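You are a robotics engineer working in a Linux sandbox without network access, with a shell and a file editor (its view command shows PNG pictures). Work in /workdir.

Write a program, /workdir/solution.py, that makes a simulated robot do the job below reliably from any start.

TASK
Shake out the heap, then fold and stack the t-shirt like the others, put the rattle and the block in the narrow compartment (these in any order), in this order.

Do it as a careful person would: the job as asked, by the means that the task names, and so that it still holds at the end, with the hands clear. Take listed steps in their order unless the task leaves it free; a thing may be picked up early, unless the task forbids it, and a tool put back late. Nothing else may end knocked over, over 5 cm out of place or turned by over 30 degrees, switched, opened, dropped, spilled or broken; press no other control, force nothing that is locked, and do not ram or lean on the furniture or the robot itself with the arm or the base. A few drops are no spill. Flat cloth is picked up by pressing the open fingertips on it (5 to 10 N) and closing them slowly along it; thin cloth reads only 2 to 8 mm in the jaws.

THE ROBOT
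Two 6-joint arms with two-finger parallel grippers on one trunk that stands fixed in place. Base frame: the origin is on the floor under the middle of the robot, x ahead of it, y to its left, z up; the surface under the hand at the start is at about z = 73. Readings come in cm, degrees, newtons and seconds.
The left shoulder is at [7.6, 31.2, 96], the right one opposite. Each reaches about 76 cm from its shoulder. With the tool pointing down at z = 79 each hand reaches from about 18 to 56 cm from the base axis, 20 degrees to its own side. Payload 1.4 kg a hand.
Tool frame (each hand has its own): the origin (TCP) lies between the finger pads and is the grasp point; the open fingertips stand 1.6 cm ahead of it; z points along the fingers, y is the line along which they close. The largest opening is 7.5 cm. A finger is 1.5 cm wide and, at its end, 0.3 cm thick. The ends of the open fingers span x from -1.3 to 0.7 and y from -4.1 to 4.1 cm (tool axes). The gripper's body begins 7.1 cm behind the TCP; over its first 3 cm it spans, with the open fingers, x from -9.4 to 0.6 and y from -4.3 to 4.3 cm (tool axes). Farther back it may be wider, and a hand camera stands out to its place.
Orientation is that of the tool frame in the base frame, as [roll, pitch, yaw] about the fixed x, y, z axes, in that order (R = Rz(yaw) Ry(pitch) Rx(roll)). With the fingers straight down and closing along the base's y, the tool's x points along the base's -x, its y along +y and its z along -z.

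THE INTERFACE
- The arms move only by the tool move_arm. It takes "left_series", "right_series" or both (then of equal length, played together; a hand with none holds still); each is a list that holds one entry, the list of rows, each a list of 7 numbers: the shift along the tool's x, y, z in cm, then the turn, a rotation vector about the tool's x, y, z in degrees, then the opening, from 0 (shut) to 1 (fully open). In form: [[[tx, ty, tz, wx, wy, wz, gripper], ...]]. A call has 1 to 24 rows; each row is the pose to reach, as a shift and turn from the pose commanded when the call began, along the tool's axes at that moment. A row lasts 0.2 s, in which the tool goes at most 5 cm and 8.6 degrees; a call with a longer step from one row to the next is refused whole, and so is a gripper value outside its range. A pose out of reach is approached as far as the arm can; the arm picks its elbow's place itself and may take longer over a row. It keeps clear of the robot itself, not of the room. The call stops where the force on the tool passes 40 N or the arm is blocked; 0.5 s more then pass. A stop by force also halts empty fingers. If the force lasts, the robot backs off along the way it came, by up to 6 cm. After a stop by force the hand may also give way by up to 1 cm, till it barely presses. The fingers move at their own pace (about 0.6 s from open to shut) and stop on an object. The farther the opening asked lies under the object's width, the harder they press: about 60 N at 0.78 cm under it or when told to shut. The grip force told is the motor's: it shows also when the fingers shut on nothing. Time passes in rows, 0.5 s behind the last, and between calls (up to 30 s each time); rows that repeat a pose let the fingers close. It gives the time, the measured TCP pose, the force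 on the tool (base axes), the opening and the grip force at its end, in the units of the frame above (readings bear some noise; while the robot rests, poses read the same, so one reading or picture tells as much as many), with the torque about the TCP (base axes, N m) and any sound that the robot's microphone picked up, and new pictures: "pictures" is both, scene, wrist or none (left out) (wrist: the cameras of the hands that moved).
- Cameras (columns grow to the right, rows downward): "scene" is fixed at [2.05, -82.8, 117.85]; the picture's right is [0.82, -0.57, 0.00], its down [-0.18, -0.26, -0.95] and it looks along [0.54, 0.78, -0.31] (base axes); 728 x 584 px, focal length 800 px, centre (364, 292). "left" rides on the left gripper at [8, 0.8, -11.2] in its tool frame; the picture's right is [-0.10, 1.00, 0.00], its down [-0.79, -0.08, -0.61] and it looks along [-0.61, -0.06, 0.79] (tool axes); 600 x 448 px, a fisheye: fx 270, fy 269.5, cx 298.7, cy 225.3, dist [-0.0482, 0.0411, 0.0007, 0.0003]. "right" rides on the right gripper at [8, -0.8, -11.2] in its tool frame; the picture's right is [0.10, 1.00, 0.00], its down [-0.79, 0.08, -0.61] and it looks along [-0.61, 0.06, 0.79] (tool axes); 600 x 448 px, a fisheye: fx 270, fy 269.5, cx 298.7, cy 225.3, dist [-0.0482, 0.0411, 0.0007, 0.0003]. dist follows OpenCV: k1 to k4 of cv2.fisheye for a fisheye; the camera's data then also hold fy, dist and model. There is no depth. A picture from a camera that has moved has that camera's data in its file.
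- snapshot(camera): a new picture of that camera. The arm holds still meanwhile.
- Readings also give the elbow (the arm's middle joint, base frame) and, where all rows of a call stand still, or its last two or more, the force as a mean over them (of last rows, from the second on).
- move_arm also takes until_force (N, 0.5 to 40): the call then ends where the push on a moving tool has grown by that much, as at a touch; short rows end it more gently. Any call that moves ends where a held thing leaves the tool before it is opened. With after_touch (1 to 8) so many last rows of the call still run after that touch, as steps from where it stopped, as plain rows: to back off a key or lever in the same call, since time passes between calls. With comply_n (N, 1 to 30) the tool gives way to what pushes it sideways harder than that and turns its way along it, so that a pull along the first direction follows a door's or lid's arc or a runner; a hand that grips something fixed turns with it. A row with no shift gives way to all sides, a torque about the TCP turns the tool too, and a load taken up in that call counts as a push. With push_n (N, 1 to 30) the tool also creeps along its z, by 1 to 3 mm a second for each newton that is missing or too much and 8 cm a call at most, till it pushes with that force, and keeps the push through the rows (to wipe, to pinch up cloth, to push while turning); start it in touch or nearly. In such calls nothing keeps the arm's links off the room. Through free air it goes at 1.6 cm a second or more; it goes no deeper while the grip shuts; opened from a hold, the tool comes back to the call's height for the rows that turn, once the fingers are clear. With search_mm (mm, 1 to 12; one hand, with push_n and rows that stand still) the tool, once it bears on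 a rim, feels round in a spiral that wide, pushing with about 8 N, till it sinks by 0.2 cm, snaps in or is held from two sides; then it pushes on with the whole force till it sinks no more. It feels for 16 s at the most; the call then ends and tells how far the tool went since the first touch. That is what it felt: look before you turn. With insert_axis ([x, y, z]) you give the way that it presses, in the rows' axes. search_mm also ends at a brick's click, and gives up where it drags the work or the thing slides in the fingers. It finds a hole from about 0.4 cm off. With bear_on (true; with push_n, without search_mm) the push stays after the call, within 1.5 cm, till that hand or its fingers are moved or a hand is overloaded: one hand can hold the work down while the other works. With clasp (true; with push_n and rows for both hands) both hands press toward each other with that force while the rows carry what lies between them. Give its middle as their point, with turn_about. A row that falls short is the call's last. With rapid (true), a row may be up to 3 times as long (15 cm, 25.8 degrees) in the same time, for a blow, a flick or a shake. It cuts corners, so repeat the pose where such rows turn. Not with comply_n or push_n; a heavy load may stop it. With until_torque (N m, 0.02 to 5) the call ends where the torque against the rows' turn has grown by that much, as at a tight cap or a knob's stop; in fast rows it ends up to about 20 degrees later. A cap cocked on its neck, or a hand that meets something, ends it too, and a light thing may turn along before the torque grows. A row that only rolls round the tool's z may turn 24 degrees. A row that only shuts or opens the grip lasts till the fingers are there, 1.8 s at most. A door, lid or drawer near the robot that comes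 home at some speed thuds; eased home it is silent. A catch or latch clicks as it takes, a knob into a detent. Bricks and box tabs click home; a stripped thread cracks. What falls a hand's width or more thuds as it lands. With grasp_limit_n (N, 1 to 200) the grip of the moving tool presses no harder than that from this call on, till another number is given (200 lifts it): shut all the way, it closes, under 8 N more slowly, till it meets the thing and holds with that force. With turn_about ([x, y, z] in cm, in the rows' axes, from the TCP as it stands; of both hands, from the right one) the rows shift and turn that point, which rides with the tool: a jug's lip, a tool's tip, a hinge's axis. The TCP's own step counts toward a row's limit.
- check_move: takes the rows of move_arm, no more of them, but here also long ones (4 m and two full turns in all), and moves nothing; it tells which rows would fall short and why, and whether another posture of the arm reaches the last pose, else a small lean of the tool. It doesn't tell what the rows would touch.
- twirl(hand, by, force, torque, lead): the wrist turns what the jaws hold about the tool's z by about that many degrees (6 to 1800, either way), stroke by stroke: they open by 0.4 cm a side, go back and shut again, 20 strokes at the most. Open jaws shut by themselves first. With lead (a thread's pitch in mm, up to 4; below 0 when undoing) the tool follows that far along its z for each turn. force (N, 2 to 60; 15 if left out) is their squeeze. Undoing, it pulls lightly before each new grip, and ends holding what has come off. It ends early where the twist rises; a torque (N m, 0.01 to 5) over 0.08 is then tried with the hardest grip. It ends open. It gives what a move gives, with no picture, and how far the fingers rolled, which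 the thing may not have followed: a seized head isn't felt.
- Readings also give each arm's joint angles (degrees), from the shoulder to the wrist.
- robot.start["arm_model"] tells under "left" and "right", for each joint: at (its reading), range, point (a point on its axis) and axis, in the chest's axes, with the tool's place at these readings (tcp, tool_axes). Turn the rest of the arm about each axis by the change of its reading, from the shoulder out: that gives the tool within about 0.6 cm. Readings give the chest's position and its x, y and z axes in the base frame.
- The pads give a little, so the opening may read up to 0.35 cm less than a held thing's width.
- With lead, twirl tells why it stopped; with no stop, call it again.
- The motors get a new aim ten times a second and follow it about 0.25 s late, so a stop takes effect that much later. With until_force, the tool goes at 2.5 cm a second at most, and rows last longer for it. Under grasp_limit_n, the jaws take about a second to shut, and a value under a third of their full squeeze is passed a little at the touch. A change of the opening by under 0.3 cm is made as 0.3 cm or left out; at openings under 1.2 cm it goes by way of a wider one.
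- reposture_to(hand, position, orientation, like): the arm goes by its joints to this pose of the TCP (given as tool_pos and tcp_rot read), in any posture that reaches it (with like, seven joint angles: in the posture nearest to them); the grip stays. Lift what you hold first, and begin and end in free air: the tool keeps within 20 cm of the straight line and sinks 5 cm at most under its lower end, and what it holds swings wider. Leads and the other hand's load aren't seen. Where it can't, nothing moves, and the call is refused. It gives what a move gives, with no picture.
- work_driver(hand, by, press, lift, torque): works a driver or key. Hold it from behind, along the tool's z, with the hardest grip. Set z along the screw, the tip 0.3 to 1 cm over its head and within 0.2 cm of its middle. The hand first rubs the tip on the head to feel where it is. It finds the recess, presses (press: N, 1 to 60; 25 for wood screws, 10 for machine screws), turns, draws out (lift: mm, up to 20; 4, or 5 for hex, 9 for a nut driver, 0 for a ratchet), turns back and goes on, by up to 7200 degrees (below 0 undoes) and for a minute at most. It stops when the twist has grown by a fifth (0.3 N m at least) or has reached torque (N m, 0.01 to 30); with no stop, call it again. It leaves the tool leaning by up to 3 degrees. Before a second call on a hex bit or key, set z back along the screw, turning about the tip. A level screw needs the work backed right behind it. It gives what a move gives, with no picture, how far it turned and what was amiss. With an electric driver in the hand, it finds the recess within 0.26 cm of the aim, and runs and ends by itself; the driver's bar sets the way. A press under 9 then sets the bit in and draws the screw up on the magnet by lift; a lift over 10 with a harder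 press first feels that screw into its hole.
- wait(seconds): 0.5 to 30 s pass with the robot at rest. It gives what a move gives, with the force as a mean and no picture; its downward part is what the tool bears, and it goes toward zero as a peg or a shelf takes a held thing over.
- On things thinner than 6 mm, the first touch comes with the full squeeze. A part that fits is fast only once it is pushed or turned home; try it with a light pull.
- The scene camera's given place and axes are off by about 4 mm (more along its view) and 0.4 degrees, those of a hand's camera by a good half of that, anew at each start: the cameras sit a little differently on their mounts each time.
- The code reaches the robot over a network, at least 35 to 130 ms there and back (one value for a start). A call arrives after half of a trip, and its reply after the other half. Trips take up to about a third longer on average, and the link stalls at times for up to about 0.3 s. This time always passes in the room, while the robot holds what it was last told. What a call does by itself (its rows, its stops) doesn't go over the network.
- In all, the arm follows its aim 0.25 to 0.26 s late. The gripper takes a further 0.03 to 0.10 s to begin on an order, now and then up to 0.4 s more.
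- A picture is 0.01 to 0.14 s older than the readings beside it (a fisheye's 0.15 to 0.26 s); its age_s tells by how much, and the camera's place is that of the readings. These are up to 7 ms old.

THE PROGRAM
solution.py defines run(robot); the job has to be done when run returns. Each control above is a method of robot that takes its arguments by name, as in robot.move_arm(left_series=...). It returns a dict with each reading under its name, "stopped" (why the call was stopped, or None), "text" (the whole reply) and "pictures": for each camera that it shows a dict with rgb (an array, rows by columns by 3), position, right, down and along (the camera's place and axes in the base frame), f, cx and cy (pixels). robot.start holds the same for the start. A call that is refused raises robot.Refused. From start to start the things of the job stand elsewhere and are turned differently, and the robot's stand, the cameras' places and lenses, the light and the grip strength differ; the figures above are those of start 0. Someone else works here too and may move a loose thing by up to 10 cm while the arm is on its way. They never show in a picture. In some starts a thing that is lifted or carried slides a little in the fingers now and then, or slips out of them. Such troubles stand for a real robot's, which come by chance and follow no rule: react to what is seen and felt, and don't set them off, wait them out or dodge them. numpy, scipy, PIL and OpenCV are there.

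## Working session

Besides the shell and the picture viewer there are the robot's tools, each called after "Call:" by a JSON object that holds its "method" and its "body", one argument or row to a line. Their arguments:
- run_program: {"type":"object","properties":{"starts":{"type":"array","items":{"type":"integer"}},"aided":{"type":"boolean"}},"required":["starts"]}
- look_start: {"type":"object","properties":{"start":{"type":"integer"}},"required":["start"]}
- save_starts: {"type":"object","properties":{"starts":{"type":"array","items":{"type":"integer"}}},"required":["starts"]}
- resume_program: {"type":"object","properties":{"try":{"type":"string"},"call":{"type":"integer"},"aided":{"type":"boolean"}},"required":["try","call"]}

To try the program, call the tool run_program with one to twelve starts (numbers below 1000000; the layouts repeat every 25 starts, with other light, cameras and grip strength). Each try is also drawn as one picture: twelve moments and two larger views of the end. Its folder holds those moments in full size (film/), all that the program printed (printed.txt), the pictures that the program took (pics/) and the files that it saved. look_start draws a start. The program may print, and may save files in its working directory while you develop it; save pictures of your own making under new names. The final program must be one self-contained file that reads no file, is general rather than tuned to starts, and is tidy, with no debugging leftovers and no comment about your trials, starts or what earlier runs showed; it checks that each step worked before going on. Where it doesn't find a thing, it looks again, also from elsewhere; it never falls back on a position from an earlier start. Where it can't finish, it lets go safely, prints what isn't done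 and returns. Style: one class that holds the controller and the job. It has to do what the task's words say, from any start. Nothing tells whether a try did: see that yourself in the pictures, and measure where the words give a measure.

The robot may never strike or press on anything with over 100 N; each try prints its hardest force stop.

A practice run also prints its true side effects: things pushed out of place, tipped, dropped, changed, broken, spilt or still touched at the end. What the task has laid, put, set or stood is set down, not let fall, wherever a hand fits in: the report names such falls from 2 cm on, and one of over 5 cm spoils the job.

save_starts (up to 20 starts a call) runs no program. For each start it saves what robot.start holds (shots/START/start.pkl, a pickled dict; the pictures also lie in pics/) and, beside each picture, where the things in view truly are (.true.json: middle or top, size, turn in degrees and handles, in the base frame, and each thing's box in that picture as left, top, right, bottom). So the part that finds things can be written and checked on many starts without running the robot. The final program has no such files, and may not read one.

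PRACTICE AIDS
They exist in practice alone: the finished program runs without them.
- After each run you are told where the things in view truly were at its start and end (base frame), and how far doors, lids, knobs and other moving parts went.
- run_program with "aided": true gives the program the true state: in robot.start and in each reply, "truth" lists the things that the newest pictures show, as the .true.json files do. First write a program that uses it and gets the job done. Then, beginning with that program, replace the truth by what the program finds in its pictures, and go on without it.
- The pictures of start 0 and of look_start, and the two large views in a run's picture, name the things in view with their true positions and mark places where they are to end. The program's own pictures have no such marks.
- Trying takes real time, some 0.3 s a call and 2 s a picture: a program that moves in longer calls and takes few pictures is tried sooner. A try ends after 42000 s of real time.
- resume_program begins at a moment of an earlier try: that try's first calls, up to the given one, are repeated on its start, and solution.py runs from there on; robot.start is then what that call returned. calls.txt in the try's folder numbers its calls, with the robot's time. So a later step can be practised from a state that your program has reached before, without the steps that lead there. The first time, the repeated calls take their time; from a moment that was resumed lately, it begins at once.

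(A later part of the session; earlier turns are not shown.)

Call:
{"method": "run_program", "body": {
  "starts": [50,55,41,46,42,65,81,53,58,37,54,95],
  "aided": true
}}

```text
start 50: the program ran to its end; ended at 520 s after 275 calls; force stops 0; side effects: none; picture: runs/026_start50/film.png
truly, at the start (base frame, cm): green baby t-shirt middle [44.4, 3.1, 75.3], its own corners (two of the hem, then the upper outer ends) [[35.4, 2.1, 73.2], [41.7, -4.5, 74.5], [49.0, -6.2, 74.1], [41.9, 13.6, 73.1]], the middle of its top edge [54.7, -1.3, 74.5], 24% lying open; rattle middle [42.5, 17.4, 74.6], turned -37.0 degrees; narrow compartment top [62.3, -28.6, 73.6], turned -84.0 degrees; block middle [57.9, 27.3, 74.9], turned 166.0 degrees; folded baby t-shirt middle [44.7, -30.8, 76.6], turned -83.0 degrees; folded baby t-shirt middle [45.2, -29.9, 74.6], turned -86.0 degrees; wooden gift tray middle [49.5, -29.9, 74.3], turned -84.0 degrees
truly, at the end (base frame, cm): green baby t-shirt middle [40.9, -31.5, 78.9], its own corners (two of the hem, then the upper outer ends) [[51.5, -26.4, 78.6], [46.1, -35.1, 78.2], [48.0, -29.8, 78.2], [34.8, -27.9, 79.9]], the middle of its top edge [49.4, -26.2, 78.9], 29% lying open; rattle middle [61.8, -32.2, 75.2], turned -84.0 degrees; narrow compartment top [61.6, -28.5, 73.6], turned -85.0 degrees; block middle [60.3, -22.5, 75.5], turned 110.0 degrees; folded baby t-shirt middle [44.0, -30.8, 76.6], turned -82.0 degrees
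truly, parts that move: light switch rocker turns from -7 (shut) to 7 (open) degrees: -7 at the start, -7 to -7 on the way, -7 at the end
pack_toys: a move was stopped: stopped in row 4 (left hand): the held thing left the tool; the commanded pose is now the measured one

start 55: the program ran to its end; ended at 439 s after 240 calls; force stops 0; side effects: none; picture: runs/026_start55/film.png
truly, at the start (base frame, cm): green baby t-shirt middle [48.0, -10.4, 75.3], its own corners (two of the hem, then the upper outer ends) [[39.3, -12.9, 73.2], [46.7, -18.3, 74.5], [54.1, -18.8, 74.1], [43.9, -0.5, 73.1]], the middle of its top edge [58.9, -13.0, 74.5], 24% lying open; rattle middle [55.7, 19.3, 74.6], turned -28.0 degrees; narrow compartment top [65.6, -50.7, 73.6], turned -101.0 degrees; block middle [40.2, 23.3, 74.9], turned 59.0 degrees; folded baby t-shirt middle [48.1, -47.8, 76.6], turned -100.0 degrees; folded baby t-shirt middle [48.6, -47.4, 74.6], turned -102.0 degrees
truly, at the end (base frame, cm): green baby t-shirt middle [48.1, -48.3, 78.9], its own corners (two of the hem, then the upper outer ends) [[57.5, -48.9, 79.1], [54.2, -55.1, 78.6], [53.9, -44.9, 79.4], [47.9, -50.2, 78.1]], the middle of its top edge [57.3, -50.0, 79.4], 28% lying open; rattle middle [63.9, -55.9, 75.2], turned 79.0 degrees; narrow compartment top [65.5, -51.2, 73.6], turned -102.0 degrees; block middle [66.1, -45.3, 75.5], turned 4.0 degrees
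truly, parts that move: light switch rocker turns from -7 (shut) to 7 (open) degrees: -7 at the start, -7 to -7 on the way, -7 at the end

start 41: the program ran to its end; ended at 451 s after 230 calls; force stops 0; side effects: none; picture: runs/026_start41/film.png
truly, at the start (base frame, cm): green baby t-shirt middle [44.7, -28.9, 75.3], its own corners (two of the hem, then the upper outer ends) [[36.1, -31.8, 73.2], [43.7, -36.9, 74.5], [51.2, -37.1, 74.1], [40.2, -19.2, 73.1]], the middle of its top edge [55.8, -31.1, 74.5], 24% lying open; rattle middle [40.7, -4.9, 74.6], turned -47.0 degrees; narrow compartment top [64.3, -59.4, 73.6], turned -83.0 degrees; block middle [51.2, 15.9, 74.9], turned -176.0 degrees; folded baby t-shirt middle [46.7, -61.9, 76.6], turned -82.0 degrees; folded baby t-shirt middle [47.2, -61.0, 74.6], turned -84.0 degrees
truly, at the end (base frame, cm): green baby t-shirt middle [44.4, -61.7, 79.0], its own corners (two of the hem, then the upper outer ends) [[49.6, -59.9, 79.2], [51.4, -66.2, 78.4], [51.4, -59.9, 78.6], [41.3, -56.9, 79.9]], the middle of its top edge [54.0, -59.4, 77.8], 30% lying open; rattle middle [64.3, -62.5, 75.2], turned -83.0 degrees; narrow compartment top [64.3, -59.0, 73.6], turned -83.0 degrees; block middle [64.1, -52.7, 75.5], turned 156.0 degrees
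truly, parts that move: light switch rocker turns from -7 (shut) to 7 (open) degrees: -7 at the start, -7 to -7 on the way, -7 at the end

start 46: the program ran to its end; ended at 495 s after 250 calls; force stops 0; side effects: none; picture: runs/026_start46/film.png
truly, at the start (base frame, cm): green baby t-shirt middle [34.6, -14.1, 75.3], its own corners (two of the hem, then the upper outer ends) [[25.5, -13.2, 73.2], [30.3, -21.0, 74.5], [37.1, -24.2, 74.1], [34.4, -3.4, 73.1]], the middle of its top edge [43.7, -20.6, 74.5], 24% lying open; rattle middle [48.5, 19.7, 74.6], turned -20.0 degrees; narrow compartment top [50.2, -55.7, 73.6], turned -101.0 degrees; block middle [58.2, 29.9, 74.9], turned 85.0 degrees; folded baby t-shirt middle [32.7, -52.8, 76.6], turned -100.0 degrees; folded baby t-shirt middle [33.2, -52.4, 74.6], turned -102.0 degrees; wooden gift tray middle [37.5, -53.3, 74.3], turned -101.0 degrees
truly, at the end (base frame, cm): green baby t-shirt middle [31.2, -51.6, 78.9], its own corners (two of the hem, then the upper outer ends) [[37.8, -52.1, 78.7], [32.8, -60.6, 78.2], [37.9, -53.2, 78.8], [33.6, -53.8, 78.2]], the middle of its top edge [41.9, -52.8, 77.8], 31% lying open; rattle middle [48.9, -59.6, 75.2], turned -101.0 degrees; narrow compartment top [50.2, -55.9, 73.6], turned -102.0 degrees; block middle [51.4, -49.9, 75.5], turned 4.0 degrees; light switch rocker middle [68.6, 32.0, 114.3], turned to -7.0 degrees (shut -7.0, open 7.0)
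truly, parts that move: light switch rocker turns from -7 (shut) to 7 (open) degrees: -7 at the start, -7 to -7 on the way, -7 at the end

start 42: the program ran to its end; ended at 438 s after 225 calls; force stops 0; side effects: none; picture: runs/026_start42/film.png
truly, at the start (base frame, cm): green baby t-shirt middle [48.4, 0.1, 75.3], its own corners (two of the hem, then the upper outer ends) [[39.3, 0.2, 73.2], [44.9, -7.1, 74.5], [51.9, -9.7, 74.1], [47.3, 10.8, 73.1]], the middle of its top edge [58.1, -5.5, 74.5], 24% lying open; rattle middle [36.8, 30.0, 74.6], turned 152.0 degrees; narrow compartment top [66.0, -41.6, 73.6], turned -105.0 degrees; block middle [41.2, 45.6, 74.9], turned 61.0 degrees; folded baby t-shirt middle [48.8, -37.3, 76.6], turned -104.0 degrees; folded baby t-shirt middle [49.2, -37.0, 74.6], turned -107.0 degrees; wooden gift tray middle [53.6, -38.2, 74.3], turned -105.0 degrees
truly, at the end (base frame, cm): green baby t-shirt middle [48.4, -36.4, 78.9], its own corners (two of the hem, then the upper outer ends) [[57.1, -36.2, 79.0], [53.0, -45.4, 78.6], [53.9, -36.5, 78.8], [49.1, -37.7, 78.1]], the middle of its top edge [57.7, -37.5, 78.5], 30% lying open; rattle middle [65.0, -45.1, 75.2], turned -104.0 degrees; narrow compartment top [65.5, -41.4, 73.6], turned -104.0 degrees; block middle [67.2, -35.1, 75.5], turned -74.0 degrees; folded baby t-shirt middle [48.3, -37.2, 76.6], turned -103.0 degrees; folded baby t-shirt middle [48.7, -37.1, 74.6], turned -106.0 degrees; wooden gift tray middle [53.1, -38.2, 74.3], turned -104.0 degrees
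truly, parts that move: light switch rocker turns from -7 (shut) to 7 (open) degrees: -7 at the start, -7 to -7 on the way, -7 at the end

start 65: the program ran to its end; ended at 429 s after 204 calls; force stops 0; side effects: none; picture: runs/026_start65/film.png
truly, at the start (base frame, cm): green baby t-shirt middle [34.4, -34.5, 75.3], its own corners (two of the hem, then the upper outer ends) [[25.5, -32.8, 73.2], [29.6, -40.9, 74.5], [36.1, -44.7, 74.1], [35.2, -23.7, 73.1]], the middle of its top edge [43.0, -41.8, 74.5], 24% lying open; rattle middle [63.1, -6.3, 74.6], turned -94.0 degrees; narrow compartment top [21.3, -71.4, 73.6], turned -111.0 degrees; block middle [51.4, 4.5, 74.9], turned -53.0 degrees
truly, at the end (base frame, cm): green baby t-shirt middle [5.0, -65.6, 79.1], its own corners (two of the hem, then the upper outer ends) [[15.2, -64.7, 79.1], [9.4, -68.5, 78.7], [10.2, -65.5, 78.4], [3.4, -57.8, 78.5]], the middle of its top edge [14.6, -68.0, 78.0], 28% lying open; rattle middle [22.0, -73.6, 75.2], turned 69.0 degrees; narrow compartment top [22.2, -71.3, 73.6], turned -111.0 degrees; block middle [24.9, -64.8, 75.5], turned -110.0 degrees; folded baby t-shirt middle [5.5, -65.1, 76.6], turned -108.0 degrees
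truly, parts that move: light switch rocker turns from -7 (shut) to 7 (open) degrees: -7 at the start, -7 to -7 on the way, -7 at the end

start 81: the program ran to its end; ended at 475 s after 250 calls; force stops 0; side effects: baby tee is still touched; picture: runs/026_start81/film.png
truly, at the start (base frame, cm): green baby t-shirt middle [41.0, -31.5, 75.3], its own corners (two of the hem, then the upper outer ends) [[33.8, -25.9, 73.2], [33.7, -35.0, 74.5], [37.7, -41.3, 74.1], [46.6, -22.3, 73.1]], the middle of its top edge [45.2, -41.9, 74.5], 24% lying open; rattle middle [58.0, 2.8, 74.6], turned -12.0 degrees; narrow compartment top [24.0, -61.8, 73.6], turned -144.0 degrees; block middle [43.2, -11.3, 74.9], turned -13.0 degrees; folded baby t-shirt middle [13.3, -47.6, 76.6], turned -143.0 degrees; folded baby t-shirt middle [13.9, -47.7, 74.6], turned -145.0 degrees; wooden gift tray middle [16.5, -51.3, 74.3], turned -144.0 degrees
truly, at the end (base frame, cm): green baby t-shirt middle [14.1, -50.0, 79.2], its own corners (two of the hem, then the upper outer ends) [[20.8, -51.5, 78.7], [10.9, -52.4, 78.7], [18.8, -53.2, 77.8], [16.3, -46.3, 78.7]], the middle of its top edge [21.5, -59.5, 77.7], 31% lying open; rattle middle [22.4, -67.1, 75.2], turned -145.0 degrees; narrow compartment top [25.2, -65.9, 73.6], turned -146.0 degrees; block middle [30.6, -61.4, 75.5], turned -40.0 degrees; folded baby t-shirt middle [15.1, -51.4, 76.6], turned -145.0 degrees; folded baby t-shirt middle [15.7, -51.4, 74.6], turned -148.0 degrees; wooden gift tray middle [18.1, -55.2, 74.3], turned -146.0 degrees
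truly, parts that move: light switch rocker turns from -7 (shut) to 7 (open) degrees: -7 at the start, -7 to -7 on the way, -7 at the end

start 53: the program ran to its end; ended at 435 s after 211 calls; force stops 0; side effects: rattle was let fall 2 cm into its place; block was let fall 2 cm into its place; picture: runs/026_start53/film.png
truly, at the start (base frame, cm): green baby t-shirt middle [30.7, -10.5, 75.3], its own corners (two of the hem, then the upper outer ends) [[21.6, -10.7, 73.2], [27.3, -17.8, 74.5], [34.4, -20.2, 74.1], [29.3, 0.1, 73.1]], the middle of its top edge [40.6, -15.9, 74.5], 24% lying open; rattle middle [40.9, 24.5, 74.6], turned 109.0 degrees; narrow compartment top [55.1, -43.7, 73.6], turned -85.0 degrees; block middle [29.3, 21.2, 74.9], turned 170.0 degrees; folded baby t-shirt middle [37.4, -45.6, 76.6], turned -84.0 degrees; folded baby t-shirt middle [37.9, -44.8, 74.6], turned -86.0 degrees; wooden gift tray middle [42.2, -44.8, 74.3], turned -85.0 degrees
truly, at the end (base frame, cm): green baby t-shirt middle [34.5, -45.4, 79.0], its own corners (two of the hem, then the upper outer ends) [[40.1, -42.8, 78.6], [39.5, -49.1, 78.6], [38.5, -42.0, 79.7], [35.8, -44.2, 78.1]], the middle of its top edge [44.9, -46.4, 77.8], 28% lying open; rattle middle [54.7, -47.0, 75.2], turned -85.0 degrees; narrow compartment top [55.2, -43.3, 73.6], turned -86.0 degrees; block middle [54.0, -37.3, 75.5], turned -177.0 degrees; folded baby t-shirt middle [37.5, -44.8, 76.6], turned -85.0 degrees; folded baby t-shirt middle [38.0, -44.2, 74.6], turned -88.0 degrees; wooden gift tray middle [42.3, -44.1, 74.3], turned -86.0 degrees
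truly, parts that move: light switch rocker turns from -7 (shut) to 7 (open) degrees: -7 at the start, -7 to -7 on the way, -7 at the end

start 58: the program ran to its end; ended at 450 s after 227 calls; force stops 0; side effects: none; picture: runs/026_start58/film.png
truly, at the start (base frame, cm): green baby t-shirt middle [33.4, -42.1, 75.3], its own corners (two of the hem, then the upper outer ends) [[24.5, -40.2, 73.2], [28.5, -48.4, 74.5], [34.8, -52.4, 74.1], [34.4, -31.4, 73.1]], the middle of its top edge [41.8, -49.6, 74.5], 24% lying open; rattle middle [57.6, -0.3, 74.6], turned 117.0 degrees; narrow compartment top [23.4, -70.6, 73.6], turned -144.0 degrees; block middle [55.5, -15.6, 74.9], turned 109.0 degrees; folded baby t-shirt middle [12.6, -56.5, 76.6], turned -143.0 degrees; folded baby t-shirt middle [13.3, -56.6, 74.6], turned -145.0 degrees; wooden gift tray middle [15.8, -60.2, 74.3], turned -144.0 degrees
truly, at the end (base frame, cm): green baby t-shirt middle [9.8, -56.5, 78.8], its own corners (two of the hem, then the upper outer ends) [[16.1, -59.5, 78.7], [3.1, -63.5, 76.2], [11.3, -63.1, 77.8], [11.1, -59.3, 78.2]], the middle of its top edge [18.5, -64.0, 77.8], 32% lying open; rattle middle [20.6, -74.7, 75.2], turned -143.0 degrees; narrow compartment top [23.2, -72.4, 73.6], turned -143.0 degrees; block middle [28.1, -68.6, 75.5], turned 37.0 degrees; folded baby t-shirt middle [12.3, -58.4, 76.6], turned -142.0 degrees; folded baby t-shirt middle [12.8, -58.5, 74.6], turned -144.0 degrees; wooden gift tray middle [15.4, -62.1, 74.3], turned -143.0 degrees
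truly, parts that move: light switch rocker turns from -7 (shut) to 7 (open) degrees: -7 at the start, -7 to -7 on the way, -7 at the end
square_up: the shirt's edges are off those of the pile
square_up: the shirt's edges are off those of the pile
Not done: folding and stacking the shirt neatly (the shirt's edges are off those of the pile).

start 37: the program ran to its end; ended at 421 s after 220 calls; force stops 0; side effects: none; picture: runs/026_start37/film.png
truly, at the start (base frame, cm): green baby t-shirt middle [47.9, -0.1, 75.3], its own corners (two of the hem, then the upper outer ends) [[39.1, -2.3, 73.2], [46.2, -8.0, 74.5], [53.7, -8.7, 74.1], [44.1, 10.0, 73.1]], the middle of its top edge [58.7, -3.1, 74.5], 24% lying open; rattle middle [51.4, 37.2, 74.6], turned -173.0 degrees; narrow compartment top [65.9, -32.3, 73.6], turned -84.0 degrees; block middle [38.1, 42.5, 74.9], turned -71.0 degrees; folded baby t-shirt middle [48.3, -34.6, 76.6], turned -83.0 degrees; folded baby t-shirt middle [48.8, -33.7, 74.6], turned -85.0 degrees; wooden gift tray middle [53.1, -33.7, 74.3], turned -84.0 degrees
truly, at the end (base frame, cm): green baby t-shirt middle [45.6, -34.8, 79.0], its own corners (two of the hem, then the upper outer ends) [[50.9, -33.1, 79.7], [50.9, -37.5, 78.6], [50.9, -29.0, 80.0], [43.7, -34.6, 78.1]], the middle of its top edge [55.8, -33.8, 77.8], 29% lying open; rattle middle [65.9, -35.9, 75.2], turned 97.0 degrees; narrow compartment top [65.2, -31.8, 73.6], turned -83.0 degrees; block middle [64.6, -25.5, 75.5], turned -173.0 degrees
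truly, parts that move: light switch rocker turns from -7 (shut) to 7 (open) degrees: -7 at the start, -7 to -7 on the way, -7 at the end

start 54: the program ran to its end; ended at 432 s after 208 calls; force stops 0; side effects: none; picture: runs/026_start54/film.png
truly, at the start (base frame, cm): green baby t-shirt middle [35.3, -29.7, 75.3], its own corners (two of the hem, then the upper outer ends) [[26.6, -27.1, 73.2], [29.8, -35.7, 74.5], [35.8, -40.1, 74.1], [37.2, -19.2, 73.1]], the middle of its top edge [43.0, -38.0, 74.5], 24% lying open; rattle middle [70.5, -25.7, 74.6], turned -153.0 degrees; narrow compartment top [28.4, -63.4, 73.6], turned -127.0 degrees; block middle [71.0, 4.5, 74.9], turned -92.0 degrees; folded baby t-shirt middle [14.0, -53.0, 76.6], turned -126.0 degrees; folded baby t-shirt middle [15.0, -52.7, 74.6], turned -128.0 degrees; wooden gift tray middle [18.1, -55.6, 74.3], turned -127.0 degrees
truly, at the end (base frame, cm): green baby t-shirt middle [11.8, -56.8, 79.2], its own corners (two of the hem, then the upper outer ends) [[16.2, -52.9, 79.4], [15.8, -62.9, 78.5], [14.1, -59.5, 79.1], [13.5, -52.7, 79.1]], the middle of its top edge [22.4, -57.3, 77.8], 29% lying open; rattle middle [31.4, -62.7, 75.2], turned 79.0 degrees; narrow compartment top [32.0, -59.6, 73.6], turned -101.0 degrees; block middle [33.3, -53.5, 75.5], turned 169.0 degrees; folded baby t-shirt middle [14.5, -56.2, 76.6], turned -100.0 degrees; folded baby t-shirt middle [14.8, -56.2, 74.6], turned -103.0 degrees; wooden gift tray middle [19.4, -57.0, 74.3], turned -101.0 degrees
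truly, parts that move: light switch rocker turns from -7 (shut) to 7 (open) degrees: -7 at the start, -7 to -7 on the way, -7 at the end

start 95: the program ran to its end; ended at 477 s after 232 calls; force stops 0; side effects: none; picture: runs/026_start95/film.png
truly, at the start (base frame, cm): green baby t-shirt middle [42.9, -33.2, 75.3], its own corners (two of the hem, then the upper outer ends) [[35.5, -27.9, 73.2], [35.9, -37.0, 74.5], [40.1, -43.2, 74.1], [48.1, -23.8, 73.1]], the middle of its top edge [47.6, -43.4, 74.5], 24% lying open; rattle middle [58.5, -16.2, 74.6], turned -109.0 degrees; narrow compartment top [22.1, -68.9, 73.6], turned -159.0 degrees; block middle [53.2, 7.6, 74.9], turned 27.0 degrees; folded baby t-shirt middle [15.4, -52.5, 76.6], turned -158.0 degrees; folded baby t-shirt middle [15.8, -52.5, 74.6], turned -160.0 degrees; wooden gift tray middle [17.5, -56.9, 74.3], turned -159.0 degrees
truly, at the end (base frame, cm): green baby t-shirt middle [15.3, -55.1, 79.1], its own corners (two of the hem, then the upper outer ends) [[21.4, -63.4, 79.4], [15.3, -61.6, 79.5], [17.4, -57.5, 78.1], [21.8, -49.8, 78.1]], the middle of its top edge [19.2, -64.1, 79.0], 28% lying open; rattle middle [18.7, -73.8, 75.2], turned 20.0 degrees; narrow compartment top [22.6, -73.5, 73.6], turned -160.0 degrees; block middle [27.3, -70.1, 75.5], turned -55.0 degrees; folded baby t-shirt middle [16.2, -56.9, 76.6], turned -159.0 degrees
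truly, parts that move: light switch rocker turns from -7 (shut) to 7 (open) degrees: -7 at the start, -7 to -7 on the way, -7 at the end
pack_toys: a move was stopped: stopped in row 4 (right hand): the held thing left the tool; the commanded pose is now the measured one
```

```bash
cd /workdir/dev; ls; ls ../runs | tail -30; wc -l s/*.py
```

```text
ab.py
base.py
base_old.py
bc.py
bd.py
big.py
build.sh
bv.py
bz.py
cal.pkl
cal2.py
cal3.py
cal4.py
calib.py
cam.py
cb.py
cu.py
cu2.py
cu3.py
cuts.py
dall.sh
data.py
dry.py
dry2.py
e.py
e1.py
e10.py
e11.py
e12.py
e13.py
e14.py
e2.py
e3.py
e4.py
e5.py
e6.py
e7.py
e8.py
e9.py
ed.py
ev.py
fh.py
fin.py
fr.py
fr2.py
fv.py
gp.py
hc.py
heap.py
hf.py
hg.py
k1.py
lay.py
layouts.pkl
lg.py
lib.py
mklay.py
multi.py
nk.py
oe.py
oe2.py
ol.py
om.py
pd.py
pick.py
pk.py
pm.py
ps.py
px.py
rsy.py
s
s020
s021
s022
s023
s024
s025
s026
se.py
seg.py
seq.py
sf.py
show.py
sm.py
sp.py
sq.py
sv.py
sz.py
t.py
t1.py
t10.py
t11.py
t12.py
t2.py
t3.py
t4.py
t5.py
t6.py
t7.py
t8.py
t9.py
tab.py
tb.py
tcal.py
theap.py
tl.py
tm.py
tops.py
ts.py
ttab.py
ttip.py
ty.py
var.py
vis.py
wrap.py
024_start66
024_start69
024_start73
024_start76
024_start81
024_start84
025_start106
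025_start109
025_start134
025_start152
025_start42
025_start46
025_start50
025_start55
025_start63
025_start65
025_start94
025_start95
026_start37
026_start41
026_start42
026_start46
026_start50
026_start53
026_start54
026_start55
026_start58
026_start65
026_start81
026_start95
  587 s/p1.py
  271 s/p2.py
  724 s/p3.py
 1582 total
```

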